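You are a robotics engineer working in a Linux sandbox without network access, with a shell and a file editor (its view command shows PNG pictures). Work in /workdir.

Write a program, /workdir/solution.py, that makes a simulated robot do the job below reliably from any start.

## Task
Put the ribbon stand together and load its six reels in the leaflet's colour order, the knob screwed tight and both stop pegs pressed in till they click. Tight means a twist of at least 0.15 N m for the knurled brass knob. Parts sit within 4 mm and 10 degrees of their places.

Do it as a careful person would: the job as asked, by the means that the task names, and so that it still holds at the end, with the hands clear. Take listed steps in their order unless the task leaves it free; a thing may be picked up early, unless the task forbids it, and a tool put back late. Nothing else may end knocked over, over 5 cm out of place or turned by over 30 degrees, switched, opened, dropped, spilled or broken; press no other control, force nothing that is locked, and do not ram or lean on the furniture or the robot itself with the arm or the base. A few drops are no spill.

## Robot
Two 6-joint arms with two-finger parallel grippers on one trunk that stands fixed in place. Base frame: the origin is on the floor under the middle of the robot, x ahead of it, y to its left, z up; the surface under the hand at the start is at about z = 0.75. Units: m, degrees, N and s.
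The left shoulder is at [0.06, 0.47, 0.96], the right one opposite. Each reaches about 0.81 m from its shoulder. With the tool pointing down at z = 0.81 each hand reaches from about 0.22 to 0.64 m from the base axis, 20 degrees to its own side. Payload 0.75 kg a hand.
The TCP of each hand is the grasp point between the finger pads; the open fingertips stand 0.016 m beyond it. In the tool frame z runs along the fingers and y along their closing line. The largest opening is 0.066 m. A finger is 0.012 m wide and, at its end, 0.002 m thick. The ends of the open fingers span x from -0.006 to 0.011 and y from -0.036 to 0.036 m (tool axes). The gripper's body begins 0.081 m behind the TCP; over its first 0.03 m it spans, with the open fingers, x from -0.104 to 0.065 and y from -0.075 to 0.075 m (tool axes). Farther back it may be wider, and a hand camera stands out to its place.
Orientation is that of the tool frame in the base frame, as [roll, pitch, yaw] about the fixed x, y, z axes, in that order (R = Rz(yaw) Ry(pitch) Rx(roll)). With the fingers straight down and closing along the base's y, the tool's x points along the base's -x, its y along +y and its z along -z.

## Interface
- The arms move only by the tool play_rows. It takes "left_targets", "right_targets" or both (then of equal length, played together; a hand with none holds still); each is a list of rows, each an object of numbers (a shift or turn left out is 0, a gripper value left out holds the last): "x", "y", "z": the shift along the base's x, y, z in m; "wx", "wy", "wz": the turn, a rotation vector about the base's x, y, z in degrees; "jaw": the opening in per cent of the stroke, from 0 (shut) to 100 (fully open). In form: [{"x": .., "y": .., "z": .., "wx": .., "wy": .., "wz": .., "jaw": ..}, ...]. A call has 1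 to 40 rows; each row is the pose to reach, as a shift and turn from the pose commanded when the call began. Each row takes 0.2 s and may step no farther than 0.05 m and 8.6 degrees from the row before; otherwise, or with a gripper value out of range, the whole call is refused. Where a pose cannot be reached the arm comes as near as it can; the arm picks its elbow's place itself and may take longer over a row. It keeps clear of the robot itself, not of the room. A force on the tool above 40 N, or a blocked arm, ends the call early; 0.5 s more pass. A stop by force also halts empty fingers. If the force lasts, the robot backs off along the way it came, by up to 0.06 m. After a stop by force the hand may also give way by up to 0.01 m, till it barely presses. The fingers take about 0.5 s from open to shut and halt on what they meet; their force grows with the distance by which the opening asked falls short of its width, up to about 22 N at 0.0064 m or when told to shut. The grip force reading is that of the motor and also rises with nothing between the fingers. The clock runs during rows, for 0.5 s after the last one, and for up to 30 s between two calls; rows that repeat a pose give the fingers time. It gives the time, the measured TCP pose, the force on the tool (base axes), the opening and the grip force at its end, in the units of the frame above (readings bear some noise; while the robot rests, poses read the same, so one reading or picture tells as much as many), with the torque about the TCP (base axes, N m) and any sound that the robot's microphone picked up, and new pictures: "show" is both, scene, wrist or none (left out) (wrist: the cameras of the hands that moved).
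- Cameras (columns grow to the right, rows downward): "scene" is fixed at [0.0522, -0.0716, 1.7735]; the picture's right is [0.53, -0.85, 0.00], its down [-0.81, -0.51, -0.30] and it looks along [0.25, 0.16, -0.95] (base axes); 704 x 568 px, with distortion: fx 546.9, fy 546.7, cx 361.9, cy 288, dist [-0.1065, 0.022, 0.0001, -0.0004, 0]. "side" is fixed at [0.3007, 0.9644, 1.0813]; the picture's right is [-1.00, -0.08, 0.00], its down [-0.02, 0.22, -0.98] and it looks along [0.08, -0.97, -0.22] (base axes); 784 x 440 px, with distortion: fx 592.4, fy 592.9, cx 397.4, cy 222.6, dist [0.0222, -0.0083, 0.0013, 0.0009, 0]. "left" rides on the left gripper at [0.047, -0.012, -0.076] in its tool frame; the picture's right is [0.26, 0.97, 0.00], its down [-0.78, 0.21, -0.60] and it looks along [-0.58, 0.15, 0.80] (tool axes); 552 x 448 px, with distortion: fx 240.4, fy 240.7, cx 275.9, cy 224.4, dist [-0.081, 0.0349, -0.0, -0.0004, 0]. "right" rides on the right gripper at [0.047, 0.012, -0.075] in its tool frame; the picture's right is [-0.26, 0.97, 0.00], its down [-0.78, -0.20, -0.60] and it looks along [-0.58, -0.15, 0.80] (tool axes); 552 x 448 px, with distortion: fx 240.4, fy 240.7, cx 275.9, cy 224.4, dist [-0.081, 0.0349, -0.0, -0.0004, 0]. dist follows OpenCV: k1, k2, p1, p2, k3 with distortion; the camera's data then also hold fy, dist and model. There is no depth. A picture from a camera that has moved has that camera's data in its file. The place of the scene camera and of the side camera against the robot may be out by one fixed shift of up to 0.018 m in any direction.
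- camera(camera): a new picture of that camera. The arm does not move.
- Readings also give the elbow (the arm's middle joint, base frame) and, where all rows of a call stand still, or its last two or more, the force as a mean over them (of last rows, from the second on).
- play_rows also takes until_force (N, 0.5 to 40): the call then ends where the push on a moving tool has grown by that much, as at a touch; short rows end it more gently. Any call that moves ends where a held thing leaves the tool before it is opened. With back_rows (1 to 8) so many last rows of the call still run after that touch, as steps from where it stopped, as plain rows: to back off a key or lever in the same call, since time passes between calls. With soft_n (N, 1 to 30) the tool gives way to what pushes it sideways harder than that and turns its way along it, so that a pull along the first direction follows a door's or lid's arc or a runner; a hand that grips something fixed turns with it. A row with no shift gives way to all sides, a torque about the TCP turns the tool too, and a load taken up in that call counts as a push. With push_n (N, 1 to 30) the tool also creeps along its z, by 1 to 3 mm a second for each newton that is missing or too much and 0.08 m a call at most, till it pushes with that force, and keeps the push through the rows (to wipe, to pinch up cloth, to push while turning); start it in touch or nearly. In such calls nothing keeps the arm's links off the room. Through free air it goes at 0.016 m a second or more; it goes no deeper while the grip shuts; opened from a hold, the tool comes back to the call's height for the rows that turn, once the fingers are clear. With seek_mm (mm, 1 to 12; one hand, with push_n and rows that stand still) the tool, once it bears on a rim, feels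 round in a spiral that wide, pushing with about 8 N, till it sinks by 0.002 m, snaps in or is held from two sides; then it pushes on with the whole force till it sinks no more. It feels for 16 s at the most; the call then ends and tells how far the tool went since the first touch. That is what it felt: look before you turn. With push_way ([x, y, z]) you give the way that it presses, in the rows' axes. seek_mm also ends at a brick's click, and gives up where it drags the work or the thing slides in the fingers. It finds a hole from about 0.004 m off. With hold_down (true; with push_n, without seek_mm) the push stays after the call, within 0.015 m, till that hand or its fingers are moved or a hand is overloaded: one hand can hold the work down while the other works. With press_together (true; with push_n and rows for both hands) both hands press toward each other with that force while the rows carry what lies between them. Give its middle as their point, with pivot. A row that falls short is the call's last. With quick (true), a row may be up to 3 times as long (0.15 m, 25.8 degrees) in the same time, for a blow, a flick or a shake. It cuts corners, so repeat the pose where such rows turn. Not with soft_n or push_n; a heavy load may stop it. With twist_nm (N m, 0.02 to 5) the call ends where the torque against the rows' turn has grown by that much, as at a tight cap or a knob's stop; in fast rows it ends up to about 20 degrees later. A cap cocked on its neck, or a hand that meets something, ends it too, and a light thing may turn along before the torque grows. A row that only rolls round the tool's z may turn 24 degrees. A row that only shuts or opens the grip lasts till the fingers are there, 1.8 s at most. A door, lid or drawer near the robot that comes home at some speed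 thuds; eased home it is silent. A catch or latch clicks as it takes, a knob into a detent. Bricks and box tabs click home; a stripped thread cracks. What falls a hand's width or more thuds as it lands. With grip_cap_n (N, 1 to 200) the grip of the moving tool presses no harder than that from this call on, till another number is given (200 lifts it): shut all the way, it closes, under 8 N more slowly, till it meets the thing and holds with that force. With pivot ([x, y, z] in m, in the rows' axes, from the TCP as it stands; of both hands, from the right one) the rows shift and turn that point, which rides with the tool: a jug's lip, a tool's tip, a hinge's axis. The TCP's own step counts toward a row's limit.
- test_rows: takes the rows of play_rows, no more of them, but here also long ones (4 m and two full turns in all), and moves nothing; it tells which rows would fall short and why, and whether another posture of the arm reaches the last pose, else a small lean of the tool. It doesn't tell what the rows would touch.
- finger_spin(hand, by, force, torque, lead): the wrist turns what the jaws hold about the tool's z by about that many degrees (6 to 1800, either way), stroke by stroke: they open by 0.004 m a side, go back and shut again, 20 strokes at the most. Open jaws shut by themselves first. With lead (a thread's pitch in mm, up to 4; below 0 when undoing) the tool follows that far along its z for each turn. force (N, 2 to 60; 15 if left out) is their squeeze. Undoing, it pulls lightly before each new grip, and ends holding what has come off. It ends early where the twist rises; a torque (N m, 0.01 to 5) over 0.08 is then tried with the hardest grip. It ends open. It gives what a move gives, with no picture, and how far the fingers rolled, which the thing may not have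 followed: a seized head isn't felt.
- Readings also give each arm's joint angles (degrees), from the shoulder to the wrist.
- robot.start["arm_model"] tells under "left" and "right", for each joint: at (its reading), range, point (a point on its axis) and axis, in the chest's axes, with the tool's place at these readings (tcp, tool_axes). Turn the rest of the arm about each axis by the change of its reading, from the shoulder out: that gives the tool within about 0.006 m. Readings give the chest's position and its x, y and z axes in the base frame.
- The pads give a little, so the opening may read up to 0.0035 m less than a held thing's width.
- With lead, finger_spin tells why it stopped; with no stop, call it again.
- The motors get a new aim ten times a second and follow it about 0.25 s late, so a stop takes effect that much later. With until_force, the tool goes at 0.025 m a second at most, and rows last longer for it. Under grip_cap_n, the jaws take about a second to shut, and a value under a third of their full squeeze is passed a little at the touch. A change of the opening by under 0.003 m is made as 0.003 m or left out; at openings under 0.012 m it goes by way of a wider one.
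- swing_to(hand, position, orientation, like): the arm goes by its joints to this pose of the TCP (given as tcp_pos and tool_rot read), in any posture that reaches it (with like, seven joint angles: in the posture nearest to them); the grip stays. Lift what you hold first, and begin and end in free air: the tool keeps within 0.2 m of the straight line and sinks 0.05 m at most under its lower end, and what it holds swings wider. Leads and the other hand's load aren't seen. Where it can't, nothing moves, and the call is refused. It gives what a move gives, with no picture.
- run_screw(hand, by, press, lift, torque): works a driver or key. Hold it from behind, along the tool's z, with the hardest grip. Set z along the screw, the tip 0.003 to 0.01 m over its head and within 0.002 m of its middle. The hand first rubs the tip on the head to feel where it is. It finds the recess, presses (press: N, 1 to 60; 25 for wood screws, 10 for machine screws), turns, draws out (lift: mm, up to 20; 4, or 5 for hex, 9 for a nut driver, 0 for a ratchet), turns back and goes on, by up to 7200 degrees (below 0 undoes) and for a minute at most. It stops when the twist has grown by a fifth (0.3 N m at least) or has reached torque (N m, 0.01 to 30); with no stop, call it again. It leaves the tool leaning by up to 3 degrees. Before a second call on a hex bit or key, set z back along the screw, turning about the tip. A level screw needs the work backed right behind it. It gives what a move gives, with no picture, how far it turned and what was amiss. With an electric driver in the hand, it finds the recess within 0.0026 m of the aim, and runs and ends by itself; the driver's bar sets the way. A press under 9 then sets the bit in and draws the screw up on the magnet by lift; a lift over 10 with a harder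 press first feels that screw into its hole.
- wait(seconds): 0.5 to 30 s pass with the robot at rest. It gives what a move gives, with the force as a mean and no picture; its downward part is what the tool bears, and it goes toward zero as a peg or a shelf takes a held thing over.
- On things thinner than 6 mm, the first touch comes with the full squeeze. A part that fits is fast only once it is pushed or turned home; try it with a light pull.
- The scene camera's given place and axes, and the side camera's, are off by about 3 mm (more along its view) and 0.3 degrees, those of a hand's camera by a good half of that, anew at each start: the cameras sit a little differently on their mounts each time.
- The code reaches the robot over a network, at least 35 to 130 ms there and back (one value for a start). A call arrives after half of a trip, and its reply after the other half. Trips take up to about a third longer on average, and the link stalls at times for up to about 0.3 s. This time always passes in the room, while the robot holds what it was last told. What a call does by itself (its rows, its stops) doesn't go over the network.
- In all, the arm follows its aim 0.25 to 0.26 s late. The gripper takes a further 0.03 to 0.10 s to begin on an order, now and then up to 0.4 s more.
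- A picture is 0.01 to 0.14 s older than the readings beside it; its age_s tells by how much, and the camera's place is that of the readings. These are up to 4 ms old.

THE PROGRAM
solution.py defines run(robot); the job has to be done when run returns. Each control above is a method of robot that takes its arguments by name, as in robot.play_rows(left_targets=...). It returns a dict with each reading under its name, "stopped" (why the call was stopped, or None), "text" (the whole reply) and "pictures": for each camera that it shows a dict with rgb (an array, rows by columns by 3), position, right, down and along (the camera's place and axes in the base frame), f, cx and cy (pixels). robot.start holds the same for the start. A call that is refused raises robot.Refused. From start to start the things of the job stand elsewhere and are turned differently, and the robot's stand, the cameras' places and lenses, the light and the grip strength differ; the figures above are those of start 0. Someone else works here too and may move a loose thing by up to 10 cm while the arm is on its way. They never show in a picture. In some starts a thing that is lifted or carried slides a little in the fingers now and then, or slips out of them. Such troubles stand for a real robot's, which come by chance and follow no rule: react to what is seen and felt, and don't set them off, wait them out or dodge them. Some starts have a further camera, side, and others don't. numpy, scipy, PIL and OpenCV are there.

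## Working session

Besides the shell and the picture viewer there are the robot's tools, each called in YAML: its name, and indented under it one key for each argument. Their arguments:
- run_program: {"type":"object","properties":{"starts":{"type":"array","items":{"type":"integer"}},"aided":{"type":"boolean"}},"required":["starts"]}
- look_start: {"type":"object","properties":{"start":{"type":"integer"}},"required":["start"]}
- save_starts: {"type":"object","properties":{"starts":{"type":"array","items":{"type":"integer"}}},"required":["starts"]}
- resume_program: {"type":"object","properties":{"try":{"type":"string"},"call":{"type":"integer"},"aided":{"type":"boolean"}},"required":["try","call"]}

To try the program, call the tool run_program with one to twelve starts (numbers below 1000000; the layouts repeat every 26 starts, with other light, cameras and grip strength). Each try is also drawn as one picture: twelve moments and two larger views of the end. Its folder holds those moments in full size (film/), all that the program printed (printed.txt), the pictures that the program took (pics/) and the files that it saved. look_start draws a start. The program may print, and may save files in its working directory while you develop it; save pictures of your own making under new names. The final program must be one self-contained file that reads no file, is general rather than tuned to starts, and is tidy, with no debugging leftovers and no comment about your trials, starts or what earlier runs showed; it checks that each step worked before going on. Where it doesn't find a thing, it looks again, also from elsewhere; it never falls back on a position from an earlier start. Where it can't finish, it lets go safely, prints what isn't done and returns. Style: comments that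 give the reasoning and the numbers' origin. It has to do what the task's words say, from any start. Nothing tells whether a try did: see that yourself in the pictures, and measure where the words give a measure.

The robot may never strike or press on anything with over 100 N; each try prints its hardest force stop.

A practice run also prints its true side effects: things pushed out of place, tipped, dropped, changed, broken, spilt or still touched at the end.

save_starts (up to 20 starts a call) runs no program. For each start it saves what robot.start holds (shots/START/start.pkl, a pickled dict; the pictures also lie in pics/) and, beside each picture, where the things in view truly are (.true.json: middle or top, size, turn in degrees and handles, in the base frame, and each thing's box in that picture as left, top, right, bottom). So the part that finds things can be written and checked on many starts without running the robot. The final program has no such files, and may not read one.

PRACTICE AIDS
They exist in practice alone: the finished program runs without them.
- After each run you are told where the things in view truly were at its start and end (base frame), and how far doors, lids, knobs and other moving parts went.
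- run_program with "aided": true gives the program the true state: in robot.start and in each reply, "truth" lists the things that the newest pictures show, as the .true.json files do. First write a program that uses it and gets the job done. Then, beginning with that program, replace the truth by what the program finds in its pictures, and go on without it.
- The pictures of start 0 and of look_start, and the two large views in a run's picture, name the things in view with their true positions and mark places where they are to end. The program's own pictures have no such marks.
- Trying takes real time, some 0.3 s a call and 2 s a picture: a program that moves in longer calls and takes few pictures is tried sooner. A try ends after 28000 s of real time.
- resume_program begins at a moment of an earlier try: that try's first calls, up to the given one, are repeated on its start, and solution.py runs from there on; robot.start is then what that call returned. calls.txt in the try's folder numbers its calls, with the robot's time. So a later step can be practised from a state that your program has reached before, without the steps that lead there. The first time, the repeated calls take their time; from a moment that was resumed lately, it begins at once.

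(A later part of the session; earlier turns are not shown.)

```bash
cd /workdir; cat src/f_cell.py; cat exp/k1.py; cat exp/debug.py
```

```text
# ---------------------------------------------------------------------------
# The work cell: the link to the robot, and what is known of the things in it.
# ---------------------------------------------------------------------------
# Hand poses (for the left; x, y, z, turn, tilt, way of tilt) that show the table from all
# sides and turn every joint a good deal, so that their offsets can be told apart.
VIEWS = ((0.30, 0.30, 0.96, -25, 0, 0), (0.27, 0.08, 0.95, 0, 25, -30), (0.47, 0.18, 0.97, -165, 0, 0),
         (0.45, 0.28, 0.96, -100, 30, -90), (0.42, 0.20, 0.96, 90, 55, -90))


class Moved(Trouble):
    """A part was seen, but not where it was expected."""


class Cell:
    def __init__(self, robot):
        self.robot = robot
        self.arms = [Arm(self, hand, robot.start) for hand in SIDE]
        self.stand, self.bar = Thing("stand", STAND, "walnut"), Thing("cross bar", BAR, "beech")
        self.knob, self.block = Thing("knob", KNOB, "brass"), Thing("spare block", BLOCK, "beech")
        self.reels = {colour: Thing(f"{colour} reel", REEL, colour) for colour in RIBBONS}
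        self.pegs = [Thing("stop peg", PEG, "walnut") for _ in range(2)]
        # Large and telling things come first; each that is found is ruled out for the next.
        self.parts = [self.stand, *self.reels.values(), self.bar, self.block, self.knob, *self.pegs]
        self.leaflet, self.platform = Thing("leaflet", LEAFLET), Thing("platform", PLATFORM, place=np.eye(4))
        self.order = None
        self.scene_error = np.eye(4)
        # How far each cell lies from anything but bare table, and from unknown things.
        self.bare = np.zeros(CELLS.shape[:2])
        self.clutter = np.ones(CELLS.shape[:2])

    def call(self, control, **arguments):
        try:
            reply = getattr(self.robot, control)(**arguments)
        except self.robot.Refused as refusal:
            raise Refusal(f"{control} was refused: {refusal}") from None
        if "left_tcp_pos" in reply:
            for arm in self.arms:
                arm.read(reply)
        return reply

    def known(self, *but):
        """The things whose place is known, but for those named."""
        return [thing for thing in (self.platform, self.leaflet, *self.parts)
                if thing.known and not any(thing is other for other in but)]

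    def held(self, arm):
        return next((part for part in self.parts if part.carrier is arm), None)

    def obstacles(self, *but, also=()):
        """All known things but those named and those that a hand carries."""
        return Obstacles([thing for thing in (*self.known(*but), *also) if not any(map(thing.rides, self.arms))],
                         self.clutter)

    def loose(self):
        """The parts that lie on the table and are still to go on the stand."""
        return [part for part in self.known(self.stand) if part.kind.opening and part.carrier is None]

    def travel(self, arm, q, jaw=None):
        load = [np.column_stack([moved_balls(inv(arm.pose) @ part.pose, part.shape.balls), part.shape.balls[:, 3]])
                for part in self.parts if part.rides(arm)]
        arm.travel(q, self.obstacles(), np.vstack(load + [np.zeros((0, 4))]), jaw)

    def park(self, arm):
        if np.abs(arm.q - PARKED).max() > 5.0:
            self.travel(arm, PARKED)

    def move(self, arm, T, jaw=None):
        """Send a hand to a pose in free air. Only one arm works at a time, so they never meet."""
        for other in self.arms:
            if other is not arm:
                self.park(other)
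        q = arm.posture(T)
        if q is None:
            raise Trouble(f"the {arm.hand} arm can't reach its goal")
        self.travel(arm, q, jaw)

    # -- Looking from afar --------------------------------------------------
    def scene_picture(self):
        for arm in self.arms:
            self.park(arm)
        picture = Picture(self.call("camera", camera="scene")["pictures"]["scene"])
        picture.place = picture.place @ self.scene_error
        picture.table = table_colour([picture])
        return picture

    def tour(self, arm, lift=0.0):
        """Pictures from the five views, each raised till the hand has 4 cm of room."""
        side = SIDE[arm.hand]
        for x, y, z, turn, tilt, way in VIEWS:
            T = pose(rot(np.cross(heading(side * way), UP) * tilt) @ tool_turn(side * turn), (x, side * y, z + lift))
            for _ in range(6):
                if self.obstacles(self.platform).clearance(*arm.balls(arm.margins(T)[0], STROKE)).min() < 0.04:
                    T = shifted(T, 0.01 * UP)
            if arm.posture(T) is not None:
                self.move(arm, T, None if self.held(arm) else STROKE)
                yield arm.look()

    def find(self, picture, part):
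        """Look for a part all over the table, in the way that it lay before and then in all others."""
        fit = (search(picture, part, self.known(part), [part.rest])
               or search(picture, part, self.known(part), [rest for rest in part.kind.rests if rest is not part.rest]))
        if fit:
            before = part.local
            part.rest, part.missing = fit.rest, False
            part.put(part.levelled(fit.pose))
            # Reels may hide the stand's label by now, and nobody turns the stand right round.
            if part is self.stand and self.bar.rides(part) and before[:3, 0] @ part.pose[:3, 0] < 0:
                part.put(turned(part.pose, rot_z(180)))
        return bool(fit)

    def survey(self, picture=None):
        """Bring the places of all loose parts up to date, and map the free table."""
        picture = picture or self.scene_picture()
        if self.order is None:
            self.order, self.leaflet.local = read_leaflet(picture) or (None, None)
        loose = [part for part in self.parts if part.carrier is None]
        for part in loose:
            if part.known:
                fit = fit_thing(picture, part, [part.pose], ON_TABLE, 0.0, self.known(part))
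                part.missing = (fit.share < 0.6 or gap(fit.pose, part.pose)[0] > 0.008
                                or colour_match(picture, part, fit.pose) < 0.15)
        for part in loose:
            if not part.known:
                self.find(picture, part)
        self.map_table(picture)

    def map_table(self, picture):
        colours, shown = top_view(picture, 0.0)
        tone = tones(cv2.GaussianBlur(colours, (0, 0), 1.0), picture.table)
        parts = [part for part in self.known(self.platform, self.leaflet) if not any(map(part.rides, self.arms))]
        # The parts stand on bare table; 8 mm round them belong to their blurred edges.
        under_parts = ndimage.binary_dilation(covered(picture, parts), iterations=4)
        lit = shown & (tone[..., 2] > -1.0)
        bare = (lit & (greyness(tone) > 0.3)) | under_parts
        self.bare = GRID * ndimage.distance_transform_edt(ndimage.binary_closing(bare, iterations=2))
        clutter = ndimage.binary_opening(lit & ~bare, iterations=3)
        self.clutter = GRID * ndimage.distance_transform_edt(~clutter)

    def require(self, *parts):
        """Make sure that the parts and the leaflet are found; the hands look where the scene camera can't."""
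        def wanting():
            return [thing for thing in (self.leaflet, *parts) if not thing.known]

        for arm in self.arms:
            for picture in self.tour(arm) if wanting() and arm.table is not None else ():
                if self.order is None:
                    self.order, self.leaflet.local = read_leaflet(picture) or (None, None)
                for part in parts:
                    if not part.known:
                        self.find(picture, part)
                if not wanting():
                    break
        if wanting():
            raise Trouble(f"the {wanting()[0].name} is not to be seen")

    # -- The joints' offsets ------------------------------------------------
    def calibrate(self):
        """Find each joint's offset, each hand camera's seat and the scene camera's error.

        All three cameras look at the same parts; the errors are those that make them agree.
        """
        scene = self.scene_picture()
        self.survey(scene)
        views = []
        for arm in self.arms:
            pictures = list(self.tour(arm))
            if not arm.find_mount(pictures):
                raise Trouble(f"the {arm.hand} camera does not make out its fingers")
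            arm.table = table_colour(pictures)
            views += [(arm, picture) for picture in pictures]
        given = scene.place @ inv(self.scene_error)
        for rough in (True, False):
            marks = self.landmarks(scene, None, False)
            for arm, picture in views:
                marks += self.landmarks(arm.place(picture), arm, rough)
            misses = self.adjust(marks, given)
            scene.place = given @ self.scene_error
            for part in self.parts:
                part.missing = True
            self.survey(scene)
        for arm in self.arms:
            agreeing = {id(mark.picture) for mark, miss in zip(marks, misses) if mark.arm is arm and miss < 2.5}
            if len(agreeing) < 3:
                raise Trouble(f"the {arm.hand} camera does not agree with the others")

    def landmarks(self, picture, arm, rough):
        """Where the picture shows the reels' middles and two points each of the bar and the stand."""
        marks = []
        for part in (self.stand, self.bar, *self.reels.values()):
            if not part.known:
                continue
            if rough:
                fit = search(picture, part, self.known(part), [part.rest], ROUGH, within=0.09)
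            else:
                fit = fit_thing(picture, part, [part.pose], ON_TABLE * (2, 2, 1, 1, 1, 3), 0.01, self.known(part))
            if fit and fit.share > 0.7 and fit.amount > (25 if part.kind is REEL else 60):
                way = np.sign(fit.pose[:3, 0] @ part.pose[:3, 0])
                for x in (0.0,) if part.kind is REEL else (-0.07, 0.07):
                    marks.append(Landmark((part.name, x), apply(part.pose, (x, 0, 0))[:2], part.rest.pose[2, 3],
                                          arm, picture, apply(fit.X, (way * x, 0, 0))))
        return marks

    def adjust(self, marks, given):
        """Solve for the errors and the landmarks' places together; gives each sighting's miss in its own scatter."""
        keys = list(dict.fromkeys(mark.key for mark in marks))
        places = np.array([next(mark.place for mark in marks if mark.key == key) for key in keys])
        # Joints read up to 6 degrees out; the scene camera sits 0.3 degrees and up to 2 cm off.
        scatter = np.concatenate([np.full(12, 3.0), np.radians(np.full(3, 0.3)), np.full(3, 0.012)])

        def misses(values):
            rows = []
            for mark in marks:
                if mark.arm is None:
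                    camera = twist(given, values[12:18])
                else:
                    offset = values[:12].reshape(2, 6)[self.arms.index(mark.arm)]
                    camera = forward(mark.arm.hand, mark.picture.q + offset)[0] @ mark.arm.mount
                point = np.append(values[18:].reshape(-1, 2)[keys.index(mark.key)], TABLE + mark.height)
                miss = frame(mark.seen, (1, 0, 0)).T @ ((point - camera[:3, 3]) @ camera[:3, :3] - mark.seen)
                # Across its ray a sighting is good to 2 mm; along it, it rests on the apparent size.
                rows.append(miss / (0.002, 0.002, 0.002 + 6 * norm(mark.seen) ** 2 / mark.picture.f))
            return np.array(rows)

        def residuals(values, weights):
            return np.concatenate([(misses(values) * weights[:, None]).ravel(), values[:18] / scatter])

        values = np.concatenate([arm.offset for arm in self.arms] + [np.zeros(6), places.ravel()])
        weights = np.ones(len(marks))
        # Wrong sightings lose their weight step by step.
        for leeway in (8.0, 4.0, 2.5, 2.5):
            values = least_squares(residuals, values, args=(weights,), x_scale="jac", max_nfev=8).x
            sizes = np.linalg.norm(misses(values), axis=1)
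            weights = 1 / (1 + (sizes / leeway) ** 2)
        for arm, offset in zip(self.arms, values[:12].reshape(2, 6)):
            arm.offset = offset
        self.scene_error = twist(np.eye(4), values[12:18])
        return sizes

    # -- Looking closely ----------------------------------------------------
    def watch(self, picture, part, reach, pivot=(0, 0, 0)):
        """Take a loose part's place from a close picture, seeking it as far as `reach`; a plan bears half of that."""
        before = part.pose
        # From afar a peg's pin can be mistaken for its shadow.
        turns = (0, 180) if part.kind is PEG and reach > 0.01 else (0,)
        fit = fit_thing(picture, part, [turned(before, rot_z(turn)) for turn in turns], ON_TABLE, reach, self.known(part))
        if fit.share > part.kind.share and (part.kind is STAND or colour_match(picture, part, fit.pose) > 0.1):
            part.put(part.levelled(fit.pose, pivot))
            if norm(apply(part.pose, pivot) - apply(before, pivot)) < reach / 2 + 0.004 and gap(part.pose, before)[1] < 25.0:
                return
        else:
            part.missing = True
        raise Moved(f"the {part.name} is not where it was")

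    def check_grip(self, arm, part=None):
        part = part or self.held(arm)
        if not part.kind.widths[0] < arm.width < part.kind.widths[1]:
            part.put(part.pose)
            part.missing = True
            raise Trouble(f"the {part.name} is not in the fingers")

    def measure_hold(self, arm, picture):
        """Find how the part lies in the fingers, since it may slide; tells whether the picture shows it."""
        self.check_grip(arm)
        part = self.held(arm)
        # A peg is so small that the margin round the fingers would hide most of it.
        view = picture.showing(picture.rgb) if part.kind is PEG else picture
        for slack in (1, 3):
            guesses = [part.pose] + [turned(part.pose, rot(arm.pose[:3, 1] * turn)) for turn in (-15, 15) * (slack > 1)]
            fit = fit_thing(view, part, guesses, slack * IN_HAND, 0.003 * (slack - 1), self.known(part), arm.pose[:3, :3])
            if fit.share > part.kind.share:
                part.put(fit.pose, arm)
                return True
        return False


Landmark = namedtuple("Landmark", "key place height arm picture seen")



def run(robot):
    os.makedirs("ov", exist_ok=True); D.log = open("log.txt", "w"); D.fits = open("ov/fits.pkl", "wb")
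    st = pickle.load(open("/workdir/runs/032_start24/ov/state_0309.pkl", "rb")); D.n = 312
    robot.start = robot.wait(seconds=0.5); robot.start["pictures"] = {h: robot.camera(camera=h)["pictures"][h] for h in SIDE}
    job = Job(Cell(robot)); restore(job, st); cell = job.cell; stand, knob = cell.stand, cell.knob
    arm, turn = job.best_hand(KNOB_WAY)
    cell.move(arm, stand.pose @ pose(turn, (STUD_TOP + 0.04) * UP) @ inv(KNOB_HOLD), KNOB.opening)
    job.sight(arm, 0.02, STUD_TOP * UP)
    def grip():
        arm.relax(); arm.set_jaw(0.036)
        job.sight(arm, 0.01, STUD_TOP * UP)
        R = frame(-UP, arm.pose[:3, 0]); arm.settle(pose(R, knob.pose[:3, 3] - R @ KNOB_HOLD[:3, 3]), within=0.001, tries=2); arm.set_jaw(0.0)
        return f"knob {true_rel('knob')[-10:]} stand {true_of('stand')[0]['yaw']}"
    _print(grip())
    def go(angle, tw, push, step=4):
        q0 = arm.q[5]; r = arm.roll(-angle, step, twist_nm=tw, **({"push_n": push} if push else {}))
        _print(f"turn {angle} tw {tw} push {push} step {step}: stopped {str(r['stopped'])[:50]} rolled {q0-arm.q[5]:.1f} tq {r['left_wrist_torque'][2]} Fz {r['left_ft_force'][2]} ->", grip())
    for tw in (0.05, 0.1, 0.15, 0.2, 0.25): go(-20, tw, 6)
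    go(-30, 0.3, 6)
    for f in (0.1, 0.2):
        go(140, f, 6)
        for tw in (0.05, 0.1, 0.15, 0.2): go(-16, tw, 6)
    go(140, 0.1, 6)
    for push in (0, 3, 6, 10):
        for tw in (0.2, 0.26): go(20, tw, push)


# ======================= development only: logging, overlays, resume =======================
import pickle, os, sys, time, traceback
np.set_printoptions(precision=1, suppress=True, linewidth=200)
class D:
    n = 0; t = 0.0; k = 0; truth = []; job = None; pics = {}; log = None; last = None
def log(*a):
    D.log.write(f"{D.n:4d} {D.t:6.1f} " + " ".join(str(x) for x in a) + "\n"); D.log.flush()
_print = print
def print(*a):
    _print(f"[{D.n}]", *a); log("!!!", *a)
def true_of(name):
    key = {"stand": "stand base", "knob": "knurled", "spare block": "peg block"}.get(name, name.replace(" reel", " ribbon reel"))
    return [t for t in D.truth if key in t["name"] and "yaw" in t]
def true_rel(name):
    s = true_of("stand"); out = []
    for t in true_of(name):
        if name == "stand" or not s: out.append(f"{t['centre']} y{t['yaw']:.0f} t{t['tilt']}")
        else:
            S = pose(rot_z(s[0]["yaw"]), (*s[0]["centre"][:2], TABLE)); out.append(f"{apply(inv(S), t['centre'])*1000} y{wrap(t['yaw']-s[0]['yaw']):.0f} t{t['tilt']}")
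    return " ".join(out)
_call = Cell.call
def call(self, control, **kw):
    try: r = _call(self, control, **kw)
    except Refusal as e:
        log("REFUSED", str(e)[:200]); raise
    D.n += 1; D.t = r.get("t", D.t); D.last = r
    if r.get("pictures") and r.get("truth"): D.truth = r["truth"]
    extra = [l[:160] for l in r["text"].split("\n") if not l.startswith(("t:", "left_", "right_", "chest", "stops so far", "left joints", "right joints", "taken", "truth"))]
    if extra and control != "camera": log("  >>", control, extra)
    return r
Cell.call = call
_pic_init = Picture.__init__
def pic_init(self, data):
    _pic_init(self, data); self.no = D.n; self.raw = {k: v for k, v in data.items() if k != "rgb"}
Picture.__init__ = pic_init
_fit_thing = fit_thing
def fit_thing(picture, thing, guesses, spread, reach, others, axes=np.eye(3), tries=3):
    fit = _fit_thing(picture, thing, guesses, spread, reach, others, axes, tries)
    who = sys._getframe(1).f_code.co_name
    if who not in ("search", "landmarks", "survey") or (who == "survey" and fit.share < 0.6):
        G = guesses[0]
        log(f"    fit {who} {thing.name} pic {picture.no} share {fit.share:.2f} n {fit.amount:.0f} off", (fit.pose - G)[:3, 3] * 1000, rotvec(fit.pose[:3, :3] @ G[:3, :3].T))
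        pickle.dump((picture.no, who, thing.name, D.job.cell.parts.index(thing), picture.raw, picture.place, np.packbits(picture.hidden), list(guesses), spread, reach, axes, fit.pose,
                     [(D.job.cell.parts.index(o) if o in D.job.cell.parts else -1, o.pose, o.rides(thing) * (1 + o.firm)) for o in others], thing.pose), D.fits)
        D.fits.flush()
        if picture.no not in D.pics:
            D.pics[picture.no] = 1; cv2.imwrite(f"ov/{picture.no:04d}.png", picture.rgb.astype(np.uint8)[:, :, ::-1])
    return fit
def wrap_method(cls, name, before=None, after=None):
    old = getattr(cls, name)
    def new(self, *a, **k):
        if before: before(self, *a, **k)
        n = D.n; r = old(self, *a, **k)
        if after: after(self, r, D.n - n, *a, **k)
        return r
    setattr(cls, name, new)
def desc(g):
    T = g.site @ inv(g.hold.part); return f"{g.arm.hand} tilt {angle_between(T[:3,2],-UP):.0f} cost {g.cost:.1f} at {g.site[:3,3]*1000} final {g.hold.final}"
def rel(cell, part): 
    r = inv(cell.stand.pose) @ part.pose; return f"{r[:3,3]*1000} z{r[:3,2]*57.3} x{r[:3,0]*57.3}"
def force(a): return np.array(D.last.get(a.hand + "_ft_force", [0, 0, 0]))
wrap_method(Arm, "settle", after=lambda s, r, n, T, tip=GRIP, *a, **k: log("  settle", r, n, (apply(s.pose, tip) - apply(T, tip)) * 1000, f"{gap(s.pose,T)[1]:.1f}", "q", s.q))
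wrap_method(Arm, "roll", after=lambda s, r, n, *a, **k: log("  roll", f"q6 {s.q[5]:.0f} lag {s.aim[5]-s.q[5]:.1f} tq", s.torque[2], "F", force(s), "w", s.width, s.pose[:3, 3] * 1000))
wrap_method(Arm, "travel", after=lambda s, r, n, goal, *a, **k: log("  travel", s.hand, n, "miss", (s.pose - s.tool(goal))[:3, 3] * 1000, "q", s.q))
wrap_method(Arm, "set_jaw", after=lambda s, r, n, *a, **k: log("  jaw", a, s.width))
def played(s, r, n, *a, **k):
    if k.get("push_way"): log("  push", k["push_n"], s.pose[:3, 3] * 1000, "F", force(s))
    if k.get("twist_nm"): log("  wind", k.get("push_n"), f"q6 {s.q[5]:.0f} tq", s.torque[2], "F", force(s), "w", s.width, apply(s.pose, KNOB_HOLD[:3, 3]) * 1000, f"h {D.job.cell.knob.local[2,3]*1000:.1f}")
wrap_method(Arm, "play", after=played)
def regripped(s, r, n, a):
    t = true_of("stand"); log("  regrip", f"stand {s.cell.stand.pose[:3,3]*1000} {s.cell.stand.yaw():.1f}", "knob in tool", (inv(a.pose) @ s.cell.knob.pose)[:3, 3] * 1000, "TRUE", true_rel("knob"), true_rel("stand"))
wrap_method(Job, "regrip", after=regripped)
wrap_method(Handler, "pick", before=lambda s, p, g: log("PICK", p.name, desc(g)),
            after=lambda s, r, n, p, g: log("  held", p.name, g.arm.width, (p.local - g.hold.part)[:3, 3] * 1000, rotvec(p.local[:3, :3] @ g.hold.part[:3, :3].T)))
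wrap_method(Handler, "put_down", before=lambda s, a, site: log("PUT", s.cell.held(a).name, site[:3, 3] * 1000, f"{bearing(site[:3,0]):.0f}"))
wrap_method(Job, "advance", after=lambda s, r, n, a, T, slack: log("  advance lag", (a.pose - T)[:3, 3] * 1000, "F", force(a)))
def sighted(s, r, n, a, *x):
    p = s.cell.held(a)
    if p: log("  sight", p.name, rel(s.cell, p), "TRUE", true_rel(p.name))
wrap_method(Job, "sight", after=lambda s, r, n, a, *x: sys._getframe(2).f_code.co_name != "sight_end" and sighted(s, r, n, a))
wrap_method(Job, "sight_end", after=sighted)
wrap_method(Job, "seen_on_stand", after=lambda s, r, n, pic, p, *a: log("  on stand", p.name, r[:3, 3] * 1000, f"yaw {bearing(r[:3,0]):.1f}", "TRUE", true_rel(p.name)))
def surveyed(c, r, n, *a):
    bad = []
    for p in c.parts:
        ts = true_of(p.name)
        if p.carrier is None and not p.known: bad.append(p.name + " unknown")
        elif p.carrier is None and ts:
            d = min(norm((p.pose[:3, 3] - t["centre"])[:2]) for t in ts)
            if d > 0.012: bad.append(f"{p.name} off {d*1000:.0f}")
    log("survey", bad)
wrap_method(Cell, "survey", after=surveyed)
wrap_method(Cell, "find", after=lambda c, r, n, pic, p: log("    find", p.name, r, p.pose[:3, 3] * 1000 if r else "", p.kind.rests.index(p.rest), "pic", pic.no))
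wrap_method(Cell, "calibrate", after=lambda c, r, n: log("calibrated", [a.offset for a in c.arms], [(a.mount - a.given_mount)[:3, 3] * 1000 for a in c.arms], c.order))
def dump(job, steps):
    c = job.cell; who = lambda t: None if t.carrier is None else t.carrier.hand if isinstance(t.carrier, Arm) else c.parts.index(t.carrier)
    pickle.dump(dict(arms=[{k: getattr(a, k) for k in ("offset", "table", "bias", "aim", "given_mount", "mount", "way_out", "q", "width")} for a in c.arms],
                     parts=[(t.local, who(t), t.kind.rests.index(t.rest), t.missing, t.firm) for t in c.parts], leaflet=c.leaflet.local,
                     cell={k: getattr(c, k) for k in ("order", "scene_error")}, maps=(c.bare.astype(np.float16), c.clutter.astype(np.float16)), left=len(steps)), open(f"ov/state_{D.n:04d}.pkl", "wb"))
def restore(job, st):
    c = job.cell
    for a, d in zip(c.arms, st["arms"]): a.__dict__.update(d)
    for t, (local, who, rest, missing, *firm) in zip(c.parts, st["parts"]):
        t.local, t.rest, t.missing, t.firm = local, t.kind.rests[rest], missing, any(firm)
        t.carrier = None if who is None else c.arms[list(SIDE).index(who)] if isinstance(who, str) else c.parts[who]
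    c.leaflet.local = st["leaflet"]; c.__dict__.update(st["cell"]); c.bare, c.clutter = (m.astype(float) for m in st["maps"])
wrap_method(Job, "do", before=lambda s, steps: (log("=== STEP", steps[0].name, f"cpu {time.process_time():.0f}"), dump(s, steps)))
_job_init = Job.__init__
def job_init(self, cell):
    _job_init(self, cell); D.job = self
Job.__init__ = job_init
_run = run
def run(robot):
    os.makedirs("ov", exist_ok=True); D.log = open("log.txt", "w"); D.fits = open("ov/fits.pkl", "wb"); D.truth = robot.start.get("truth", [])
    try:
        if robot.start.get("t", 1) == 0: return _run(robot)
        st = pickle.load(open("/workdir/v/state.pkl", "rb")); D.n = st["call"] + 3
        robot.start = robot.wait(seconds=0.5); robot.start["pictures"] = {h: robot.camera(camera=h)["pictures"][h] for h in SIDE}
        job = Job(Cell(robot)); restore(job, st); steps = job.steps()[-st["left"]:]
        for _ in range(st.get("count", 99)):
            if steps: job.attempt(steps[0].name, partial(job.do, steps), st.get("tries", 7)); steps.pop(0)
    except Exception:
        log(traceback.format_exc()); _print(traceback.format_exc()[-600:])
    finally:
        _print(f"calls {D.n} t {D.t:.0f} cpu {time.process_time():.0f}")
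```

```bash
cd /workdir; cat src/c_parts.py | sed -n 1,238p
```

```text
# ---------------------------------------------------------------------------
# The kit's parts and the robot's fingers, as measured in close pictures.
# ---------------------------------------------------------------------------
TABLE = 0.75
PLATE_TOP = 0.023   # the plate stands on 3 mm feet
SEAT = 0.115        # top of the post, above the table
STUD_TOP = 0.141
HUB_HEIGHT = 0.016
BAR_AXIS = SEAT + HUB_HEIGHT / 2
BAR_END, PEG_HOLE, ROD_RADIUS = 0.113, 0.104, 0.006
REEL_PLACES = (0.028, 0.0545, 0.081)    # from the bar's middle, to scale off the leaflet's view from above
REEL_RADIUS, REEL_WIDTH, BORE_RADIUS = 0.027, 0.024, 0.0065
KNOB_RADIUS, KNOB_HEIGHT = 0.0113, 0.017
PEG_RADIUS, PEG_HEAD, PEG_PIN = 0.0065, 0.0157, 0.0104
PEG_TIP = vec(0, 0, -PEG_HEAD / 2 - PEG_PIN)


def stand_shape():
    """Origin under the post on the table, x along the plate, the label toward -y."""
    shape = Shape()
    shape.box((-0.0996, -0.0495, 0.0035), (0.0996, 0.0495, PLATE_TOP), "walnut")
    shape.box((-0.0119, -0.0169, PLATE_TOP), (0.0119, 0.0169, SEAT), "walnut")
    shape.box((-0.0119, -0.0169, SEAT), (0.0119, -0.011, SEAT + 0.006), "walnut")
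    shape.box((-0.0119, 0.011, SEAT), (0.0119, 0.0169, SEAT + 0.006), "walnut")
    shape.patch((0, -0.035, PLATE_TOP), (0.0405, 0, 0), (0, 0.0072, 0), UP, -LIGHTER)
    shape.patch((0, -0.0495, 0.013), (0.0405, 0, 0), (0, 0, 0.007), vec(0, -1, 0), -LIGHTER)
    return shape.rod(2, (0, 0, SEAT), STUD_TOP - SEAT, 0.0028, "steel", rims=(1,))


def bar_shape():
    """Origin in the middle of the hub, x along the bar, z along its holes."""
    shape = Shape().box((-0.013, -0.010, -HUB_HEIGHT / 2), (0.013, 0.010, HUB_HEIGHT / 2), "beech")
    for end in (-1, 1):
        # Each arm ends in a 3 mm chamfer; a thinner stub stands for it.
        shape.rod(0, (0.013 if end > 0 else -0.110, 0, 0), 0.097, ROD_RADIUS, "beech", rims=())
        shape.rod(0, (0.110 if end > 0 else -BAR_END, 0, 0), 0.003, 0.0037, "beech", rims=(int(end > 0),), sides=False)
        shape.ring((end * PEG_HOLE, 0, ROD_RADIUS - 0.0001), 2, 1, 0.0018, LIGHTER)
    shape.ring((0, 0, HUB_HEIGHT / 2), 2, 1, 0.0032, LIGHTER)
    return shape


def reel_shape():
    """Origin in the middle, z along the bore. Each white flange bears a ring in the ribbon's colour."""
    shape = Shape().rod(2, (0, 0, -REEL_WIDTH / 2), REEL_WIDTH, REEL_RADIUS, "card", rims=(), sides=False)
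    rings = ((REEL_RADIUS, ANY_STEP), (0.02275, LIGHTER), (0.013, -LIGHTER), (BORE_RADIUS, LIGHTER))
    for face, (radius, step) in product((-1, 1), rings):
        shape.ring((0, 0, face * REEL_WIDTH / 2), 2, face, radius, step)
    return shape


def knob_shape():
    """Origin in the middle, the closed end toward +z."""
    return Shape(0.0012).rod(2, (0, 0, -KNOB_HEIGHT / 2), KNOB_HEIGHT, KNOB_RADIUS, "brass", rounded=0.0003)


def peg_shape():
    """Origin in the middle of the head, the pin toward -z."""
    shape = Shape(0.001).rod(2, (0, 0, -PEG_HEAD / 2), PEG_HEAD, PEG_RADIUS, "walnut", rounded=0.0003)
    return shape.rod(2, PEG_TIP, PEG_PIN, 0.00185, "steel", rims=(0,), rounded=0.0002)


def block_shape():
    """The kit's spare block with two holes, which stays where it is. Origin in the middle."""
    shape = Shape().box((-0.04, -0.015, -0.008), (0.04, 0.015, 0.008), "beech")
    for end in (-1, 1):
        shape.ring((end * 0.025, 0, 0.008), 2, 1, 0.0018, LIGHTER)
    return shape


# One finger as two convex pieces: x, distance outward of half the opening, z (tool axes).
# The inner faces toe in by 5 degrees, so the grip lies near the tips, 4 mm off the tool's z axis.
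FINGER_BLADE = np.array([(-0.0004, 0, 0.016), (0.0094, 0, 0.016), (-0.0004, 0.002, 0.016), (0.0094, 0.002, 0.016),
                         (-0.024, 0.006, -0.053), (0.0215, 0.005, -0.036), (-0.024, 0.024, -0.053),
                         (0.0215, 0.021, -0.036), (0.0165, 0.012, -0.015)])
FINGER_ROOT = np.array([(x, y, z) for y in (0.006, 0.024) for x, z in (
    (0.021, -0.036), (0.029, -0.044), (0.032, -0.054), (0.029, -0.062), (-0.020, -0.080), (-0.024, -0.053))])


def on_finger(points, sign, width):
    return np.asarray(points) * (1, sign, 1) + (0, sign * width / 2, 0)


def finger_outline(width):
    """The fingers' straight edges that a hand camera sees dark against the table."""
    shape = Shape(0.001)
    for sign in (-1, 1):
        back, front, heel, outer, shin = on_finger(
            [(-0.0004, 0, 0.016), (0.0094, 0, 0.016), (-0.0164, 0.0041, -0.030),
             (0.0088, 0.0018, 0.0135), (0.0165, 0.0114, -0.015)], sign, width)
        face = vec(0.5, -0.4 * sign, -0.7)
        shape.line(back + 0.05 * (heel - back), heel, face, vec(-1, -sign, 0), LIGHTER)
        shape.line(back + 0.1 * (front - back), back + 0.9 * (front - back), face, UP, LIGHTER)
        shape.line(outer + (0.0012, 0, 0), shin, face, vec(1, 0, 0), LIGHTER)
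    return shape


def finger_mask(picture, mount, width):
    """The pixels that the fingers cover, with 3 px to spare."""
    mask = np.zeros(picture.hidden.shape, np.uint8)
    for sign in (-1, 1):
        for piece in (FINGER_BLADE, FINGER_ROOT):
            corners = apply(inv(mount), on_finger(piece, sign, width))
            share = np.linspace(0, 1, 5)[:, None, None, None]
            points = (share * corners[:, None] + (1 - share) * corners[None]).reshape(-1, 3)
            hull = cv2.convexHull(np.rint(picture.project(points[points[:, 2] > 0.004])).astype(np.int32))
            cv2.fillConvexPoly(mask, hull, 1)
    return cv2.dilate(mask, cv2.getStructuringElement(cv2.MORPH_ELLIPSE, (7, 7))) > 0


# ---------------------------------------------------------------------------
# How each kind of part lies on the table, and how it may be taken from there.
# ---------------------------------------------------------------------------
# Colours as log(R/G), log(B/G) and log brightness, each less the table's. Brass may glint.
TONES = dict(purple=[(0.29, 0.75, -0.5)], blue=[(-0.38, 0.55, -0.25)], green=[(-0.42, -0.34, -0.35)],
             yellow=[(0.08, -0.6, 0.15)], pink=[(0.27, 0.1, 0.1)], red=[(1.03, 0.09, -0.6)],
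             walnut=[(0.34, -0.22, -0.6)], beech=[(0.25, -0.36, -0.09)],
             brass=[(0.29, -1.04, -0.5), (0.1, -0.6, 0.3), (0.05, -0.15, 0.55)])
RIBBONS = ("purple", "blue", "green", "yellow", "pink", "red")
ALL_ROUND = tuple(range(0, 360, 15))
LYING = frame((-1, 0, 0), UP)       # a round part on its side, its -z end toward +x


class Hold(namedtuple("Hold", "part cost final")):
    """`part` is the part's pose in tool axes. Only a `final` hold suits the way onto the stand."""

    def near(self, part):
        distance, angle = gap(self.part, part)
        return distance < 0.005 and angle < 8.0


def tool_turn(direction, tilt=0.0, lean=0.0):
    """The fingers down, then tilted toward `direction` (camera low) and leant across it."""
    return rot_z(direction) @ rot_y(-tilt) @ rot_x(lean) @ np.diag([-1.0, 1.0, -1.0])


class Rest:
    """One way to lie on the table, at yaw 0.

    From above it shows as a `blob` (length, width, height). A search tries `turns` of the
    blob's yaw; `spins` are the yaws at which the part is the same as before.
    """

    def __init__(self, turn, height, blob, turns=(0,), spins=(0,)):
        self.pose, self.blob, self.turns, self.spins = pose(turn, (0, 0, height)), blob, turns, spins
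        self.holds = []

    def at(self, x, y, yaw):
        return pose(rot_z(yaw), np.stack(np.broadcast_arrays(x, y, TABLE), -1)) @ self.pose

    def taken(self, directions, tilts, lowest, final=False, cost=0.0, lean=0.0, across=0.004, height=None):
        """Add holds, the earlier tilts preferred, whose fingertips stay `lowest` above the table.

        The part's middle (or its point at `height`) lies at tool x = `across`, at most 8 mm into the fingers.
        """
        point = self.pose[:3, 3] if height is None else vec(0, 0, height)
        for direction, (rank, tilt) in product(directions, enumerate(tilts)):
            R = tool_turn(direction, tilt, lean)
            dip = min((FINGER_BLADE[:2, 0] - across) * R[2, 0])
            depth = max(0.008, FINGER_BLADE[0, 2] + (point[2] + dip - lowest) / R[2, 2])
            tool = pose(R, point - R @ (across, 0, depth))
            self.holds.append(Hold(inv(tool) @ self.pose, cost + 0.15 * rank, final))
        return self


# `widths` are the openings that a good grip reads, `opening` is the one to approach with,
# and `share` is the least share of its edges that a picture must show to count.
Kind = namedtuple("Kind", "shape rests widths opening share", defaults=([None], None, None, 0.4))

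# The camera or its bracket meets the table at tilts past 48 and -42 degrees.
STAND = Kind(stand_shape(), [
    Rest(None, 0.0, (0.2, 0.1, PLATE_TOP), turns=(0, 180))
    .taken((90, -90), (45, 30, 60, 72, -45, -60, -72, 80), 0, height=0.095)
    .taken((0, 180), (45, 30, 60, 72, -45, -60, -72, 80), 0, height=0.095, cost=0.3)
    .taken((90, -90), (72, 60, -72), 0, height=0.065, cost=1.0)], (0.020, 0.036), 0.06, 0.35)

# The fingertips must stay above the post's cheeks, which reach 6 mm up the hub.
BAR = Kind(bar_shape(), [
    Rest(None, HUB_HEIGHT / 2, (0.226, 0.012, 0.012), spins=(0, 180))
    .taken((0,), (0, 12, -12, 24, -24, 36, -36), 0.0075, True)
    .taken((0,), (0, 12, -12, 24, -24), 0.005, cost=0.5, lean=14)
    .taken((0,), (0, 12, -12, 24, -24), 0.005, cost=0.5, lean=-14)], (0.016, 0.024), 0.032, 0.4)

# The knob is screwed by rolling the wrist, so it is taken upright, the fingertips well above the hub.
KNOB = Kind(knob_shape(), [
    Rest(None, KNOB_HEIGHT / 2, (0.02, 0.02, 0.014), spins=ALL_ROUND)
    .taken((0,), (0,), 0.006, True)
    .taken((0,), (0, 15, 30, -15, 42, -30), 0.003)], (0.0185, 0.024), 0.042, 0.45)

# Reels and pegs go on with the tool turned by a right angle and the camera on top. The more
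# they were tilted when taken, the higher the arm then stays above the table.
REEL = Kind(reel_shape(), [
    Rest(None, REEL_WIDTH / 2, (0.042, 0.042, REEL_WIDTH), spins=ALL_ROUND)
    .taken((0,), (28, 20, 36), 0.0028, True)
    .taken((0,), (0, -20, 43, -34), 0.0028, cost=0.2)], (0.049, 0.056), 0.066, 0.5)

PEG = Kind(peg_shape(), [
    Rest(LYING, PEG_RADIUS, (0.014, 0.014, 0.008), turns=tuple(range(0, 360, 30)))
    .taken((0,), (20, 28, 12, 36), 0.0024, True, across=0.0045)
    .taken((0, 180), (20, 0, 32, -20, 43, -34), 0.0024, cost=0.2, across=0.0045)
    .taken((25, -25, 155, -155), (20, 32, 43), 0.0024, cost=3.0, across=0.0045)], (0.009, 0.021), 0.028, 0.4)

# The room that the stand takes once it is loaded.
LOADED = Kind(stand_shape().rod(0, (-BAR_END, 0, BAR_AXIS), 2 * BAR_END, REEL_RADIUS, "card"))

BLOCK = Kind(block_shape(), [Rest(None, 0.008, (0.08, 0.03, 0.016), spins=(0, 180))])


class Thing:
    """One part: where it is, and what carries it (nothing, an arm or another part)."""

    def __init__(self, name, kind, colour=None, place=None):
        self.name, self.kind, self.shape, self.colour = name, kind, kind.shape, colour
        self.rest, self.carrier, self.local = kind.rests[0], None, place
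        self.missing = False
        self.firm = False       # it has its final place on the stand, and that has been measured

    @property
    def known(self):
        return self.local is not None and not self.missing

    @property
    def pose(self):
        return self.local if self.carrier is None else self.carrier.pose @ self.local

    def put(self, T, carrier=None):
        self.carrier, self.local = carrier, T if carrier is None else inv(carrier.pose) @ T

    def rides(self, carrier):
        return self.carrier is carrier or (isinstance(self.carrier, Thing) and self.carrier.rides(carrier))

    def levelled(self, T, pivot=(0, 0, 0)):
        """T turned about its own point `pivot` till it lies as the part rests."""
        return turned(T, turn_onto(T[:3, :3] @ self.rest.pose[2, :3], UP), pivot)

    def yaw(self):
        return float(bearing(self.pose[:3, :3] @ self.rest.pose[0, :3]))
```

```bash
cd /workdir; cat src/h_hand.py; grep -n "def peg_way" -A16 src/g_plan.py; cat src/z_main.py
```

```text
# ---------------------------------------------------------------------------
# Handling: taking parts up, laying them down, and moving the stand.
# ---------------------------------------------------------------------------
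class Handler:
    def __init__(self, cell):
        self.cell, self.planner = cell, Planner(cell)

    def pick(self, part, grasp):
        """Come in along the fingers, looking twice on the way, grip the part and lift it."""
        cell, arm, held = self.cell, grasp.arm, grasp.hold.part
        middle = apply(inv(held), GRIP) * UP        # the point of the part's axis between the pads

        def tool(back):
            return part.pose @ inv(held) @ pose(None, (0, 0, -back))

        part.put(grasp.site)
        self.planner.failures[part, arm, id(grasp.hold)] += 1
        cell.move(arm, tool(STANDOFF), part.kind.opening)
        arm.way_out = arm.pose
        for back, reach in ((0.03, 0.02), (0.0, 0.004)):
            cell.watch(arm.look(), part, reach, middle)
            arm.settle(tool(back), way=arm.pose[:3, 2], within=0.001, tries=3)
            if gap(arm.pose, tool(back))[0] > 0.005:
                raise Trouble(f"the {arm.hand} hand does not get to the {part.name}")
        arm.set_jaw(0.0, 4)
        # The pads centre the part and square it.
        shift = (apply(inv(arm.pose) @ part.pose, middle) - apply(held, middle)) * (1, 0, 1)
        part.put(arm.pose @ shifted(held, shift), arm)
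        cell.check_grip(arm)
        arm.way_out = shifted(arm.pose, LIFT * UP)
        arm.withdraw()
        cell.measure_hold(arm, arm.look())
        self.planner.failures[part, arm, id(grasp.hold)] -= 1

    def put_down(self, arm, site):
        """Lower the held part at a site till the table bears it, and let go."""
        cell, part = self.cell, self.cell.held(arm)

        def tool(up):
            T = site @ inv(part.local)
            tips = np.vstack([apply(T, on_finger(FINGER_BLADE, sign, arm.width)) for sign in (-1, 1)])
            return shifted(T, (up + max(0.0, TABLE + 0.002 - tips[:, 2].min())) * UP)

        cell.move(arm, tool(LIFT))
        cell.measure_hold(arm, arm.look())
        arm.way_out = arm.pose
        arm.glide(tool(0.01), rest=0)
        # The table's height is known to some 1.5 mm, and the soft arm takes up that much.
        arm.glide(tool(-0.0015), 0.003)
        arm.relax()
        part.put(part.levelled(shifted(part.pose, (site[2, 3] - part.pose[2, 3]) * UP)))
        self.let_go(arm, part.kind.opening, arm.pose @ pose(None, (0, 0, -STANDOFF)))

    def let_go(self, arm, opening, way_out):
        arm.way_out = way_out
        arm.set_jaw(opening)
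        arm.withdraw()

    def set_down(self, arm, onward=None):
        """Find a site for the held part, as it lies in the fingers now, and put it there."""
        part = self.cell.held(arm)
        for held, next_ in product((part.local, part.rest.holds[0].part), (onward, None)):
            _, _, site = self.planner.lay_down(part, [Grasp(0.0, arm, None, Hold(held, 0.0, False))], next_)
            if site is not None:
                part.put(arm.pose @ held, arm)
                return self.put_down(arm, site)
        raise Trouble(f"there is no room for the {part.name}")

    def lay_aside(self, part, avoid):
        """Move a part to where it can still be taken when something stands as `avoid` says."""
        _, grasp, site = self.planner.lay_down(part, self.planner.grasps(part), avoid=avoid)
        if grasp is None:
            raise Trouble(f"the {part.name} can't be moved out of the way")
        self.pick(part, grasp)
        self.put_down(grasp.arm, site)
        self.cell.survey()

    def fetch(self, part, way):
        """Get the part into a hand so that it can go its way; gives the arm and the turn that suits the way best.

        No hand reaches all of the table and both ends of the bar, so the part may be handed over by way of the table.
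        """
        cell, planner = self.cell, self.planner
        for _ in range(4):
            if part.carrier is None:
                cell.require(part)
                _, grasp, site = planner.fetch(part, way)
                if grasp is None:
                    self.free(part)
                    continue
                self.pick(part, grasp)
                if site is not None:
                    self.put_down(grasp.arm, site)
                    cell.survey()
                    continue
            arm = part.carrier
            cost, end = planner.best_turn(arm, way, part.local)
            if np.isfinite(cost) and any(hold.final and hold.near(part.local) for hold in part.rest.holds):
                return arm, end[:3, :3]
            self.set_down(arm, planner.onward(part.rest, way))
            cell.survey()
        raise Trouble(f"no hand gets a good hold of the {part.name}")

    def free(self, part):
        """Clear away the nearest neighbour of a part that no hand can get at."""
        room = Thing("room", Kind(Shape().rod(2, (0, 0, 0), 0.02, 0.07, "card")), place=pose(None, part.pose[:3, 3]))
        near = [(other.shape.distance(apply(inv(other.pose), part.pose[:3, 3])), other)
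                for other in self.cell.loose() if other is not part and self.planner.grasps(other)]
        distance, other = min(near, key=lambda entry: entry[0], default=(np.inf, None))
        if distance > 0.1:
            raise Trouble(f"no hand can get at the {part.name}")
        self.lay_aside(other, [room])

    def place_stand(self, ways, bearable):
        """Carry the stand to where the ways are easy, if they cost more than `bearable` where it is."""
        cell, planner, stand = self.cell, self.planner, self.cell.stand
        for _ in range(8):
            cell.require(stand)
            cost = planner.work_costs(stand.pose[None], ways)[0]
            if cost <= bearable:
                return
            _, grasp, site = planner.stand_site(ways)
            if grasp is None or planner.work_costs(site[None], ways)[0] > cost - 1.0:
                break
            in_way = [part for part in cell.loose() if planner.gaps(site, part) < 0.012]
            if in_way:
                self.lay_aside(in_way[0], [Thing("room", LOADED, place=site)])
            else:
                self.pick(stand, grasp)
                self.put_down(grasp.arm, site)
                cell.survey()
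        if not np.isfinite(cost):
            raise Trouble("the stand can't be brought within reach of both hands")

    def clear_round_stand(self):
        """Move the parts that would be hard to get at once the stand is loaded."""
        room = [Thing("room", LOADED, place=self.cell.stand.pose)]
        for part in self.cell.loose():
            now, later = (min([grasp.cost for grasp in self.planner.grasps(part, avoid)] + [np.inf]) for avoid in ((), room))
            if later > now + RELAY_COST:
                self.lay_aside(part, room)


31:def peg_way(end):
32-    seated = BAR_AXIS + ROD_RADIUS + PEG_HEAD / 2
33-    return end_way(PEG, frame(UP, (end, 0, 0)), [(end * (PEG_HOLE + 0.02), 0, seated + 0.03), (end * PEG_HOLE, 0, seated)])
34-
35-
36-BAR_WAY = stud_way(BAR, (0, 180), HUB_HEIGHT)
37-KNOB_WAY = stud_way(KNOB, range(0, 360, 45), KNOB_HEIGHT)
38-END_WAYS = [way for end in (-1, 1) for way in (reel_way(end, REEL_PLACES[0]), peg_way(end))]
39-
40-
41-class Planner:
42-    def __init__(self, cell):
43-        self.cell = cell
44-        self.failures = Counter()       # a grasp that has failed gives way to the next best
45-
46-    def way_costs(self, arm, way, part, stands, obstacles):
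47-        """The cost of each turn of a way, for a part that lies so in the hand, at one stand pose or many."""
def run(robot):
    job, steps = Job(Cell(robot)), None
    try:
        job.attempt("finding the arms' errors", job.cell.calibrate, 3)
        job.attempt("reading the leaflet", job.cell.require, 2)
        steps = job.steps()
        while steps:
            job.attempt(steps[0].name, partial(job.do, steps))
            steps.pop(0)
    except Trouble as trouble:
        print(trouble)
    with suppress(Trouble):
        job.finish()
    if steps == []:
        print("Done: the stand is together, loaded and pegged.")
    else:
        print("Not done:", ", ".join(step.name for step in steps) if steps else "all of the job")
```

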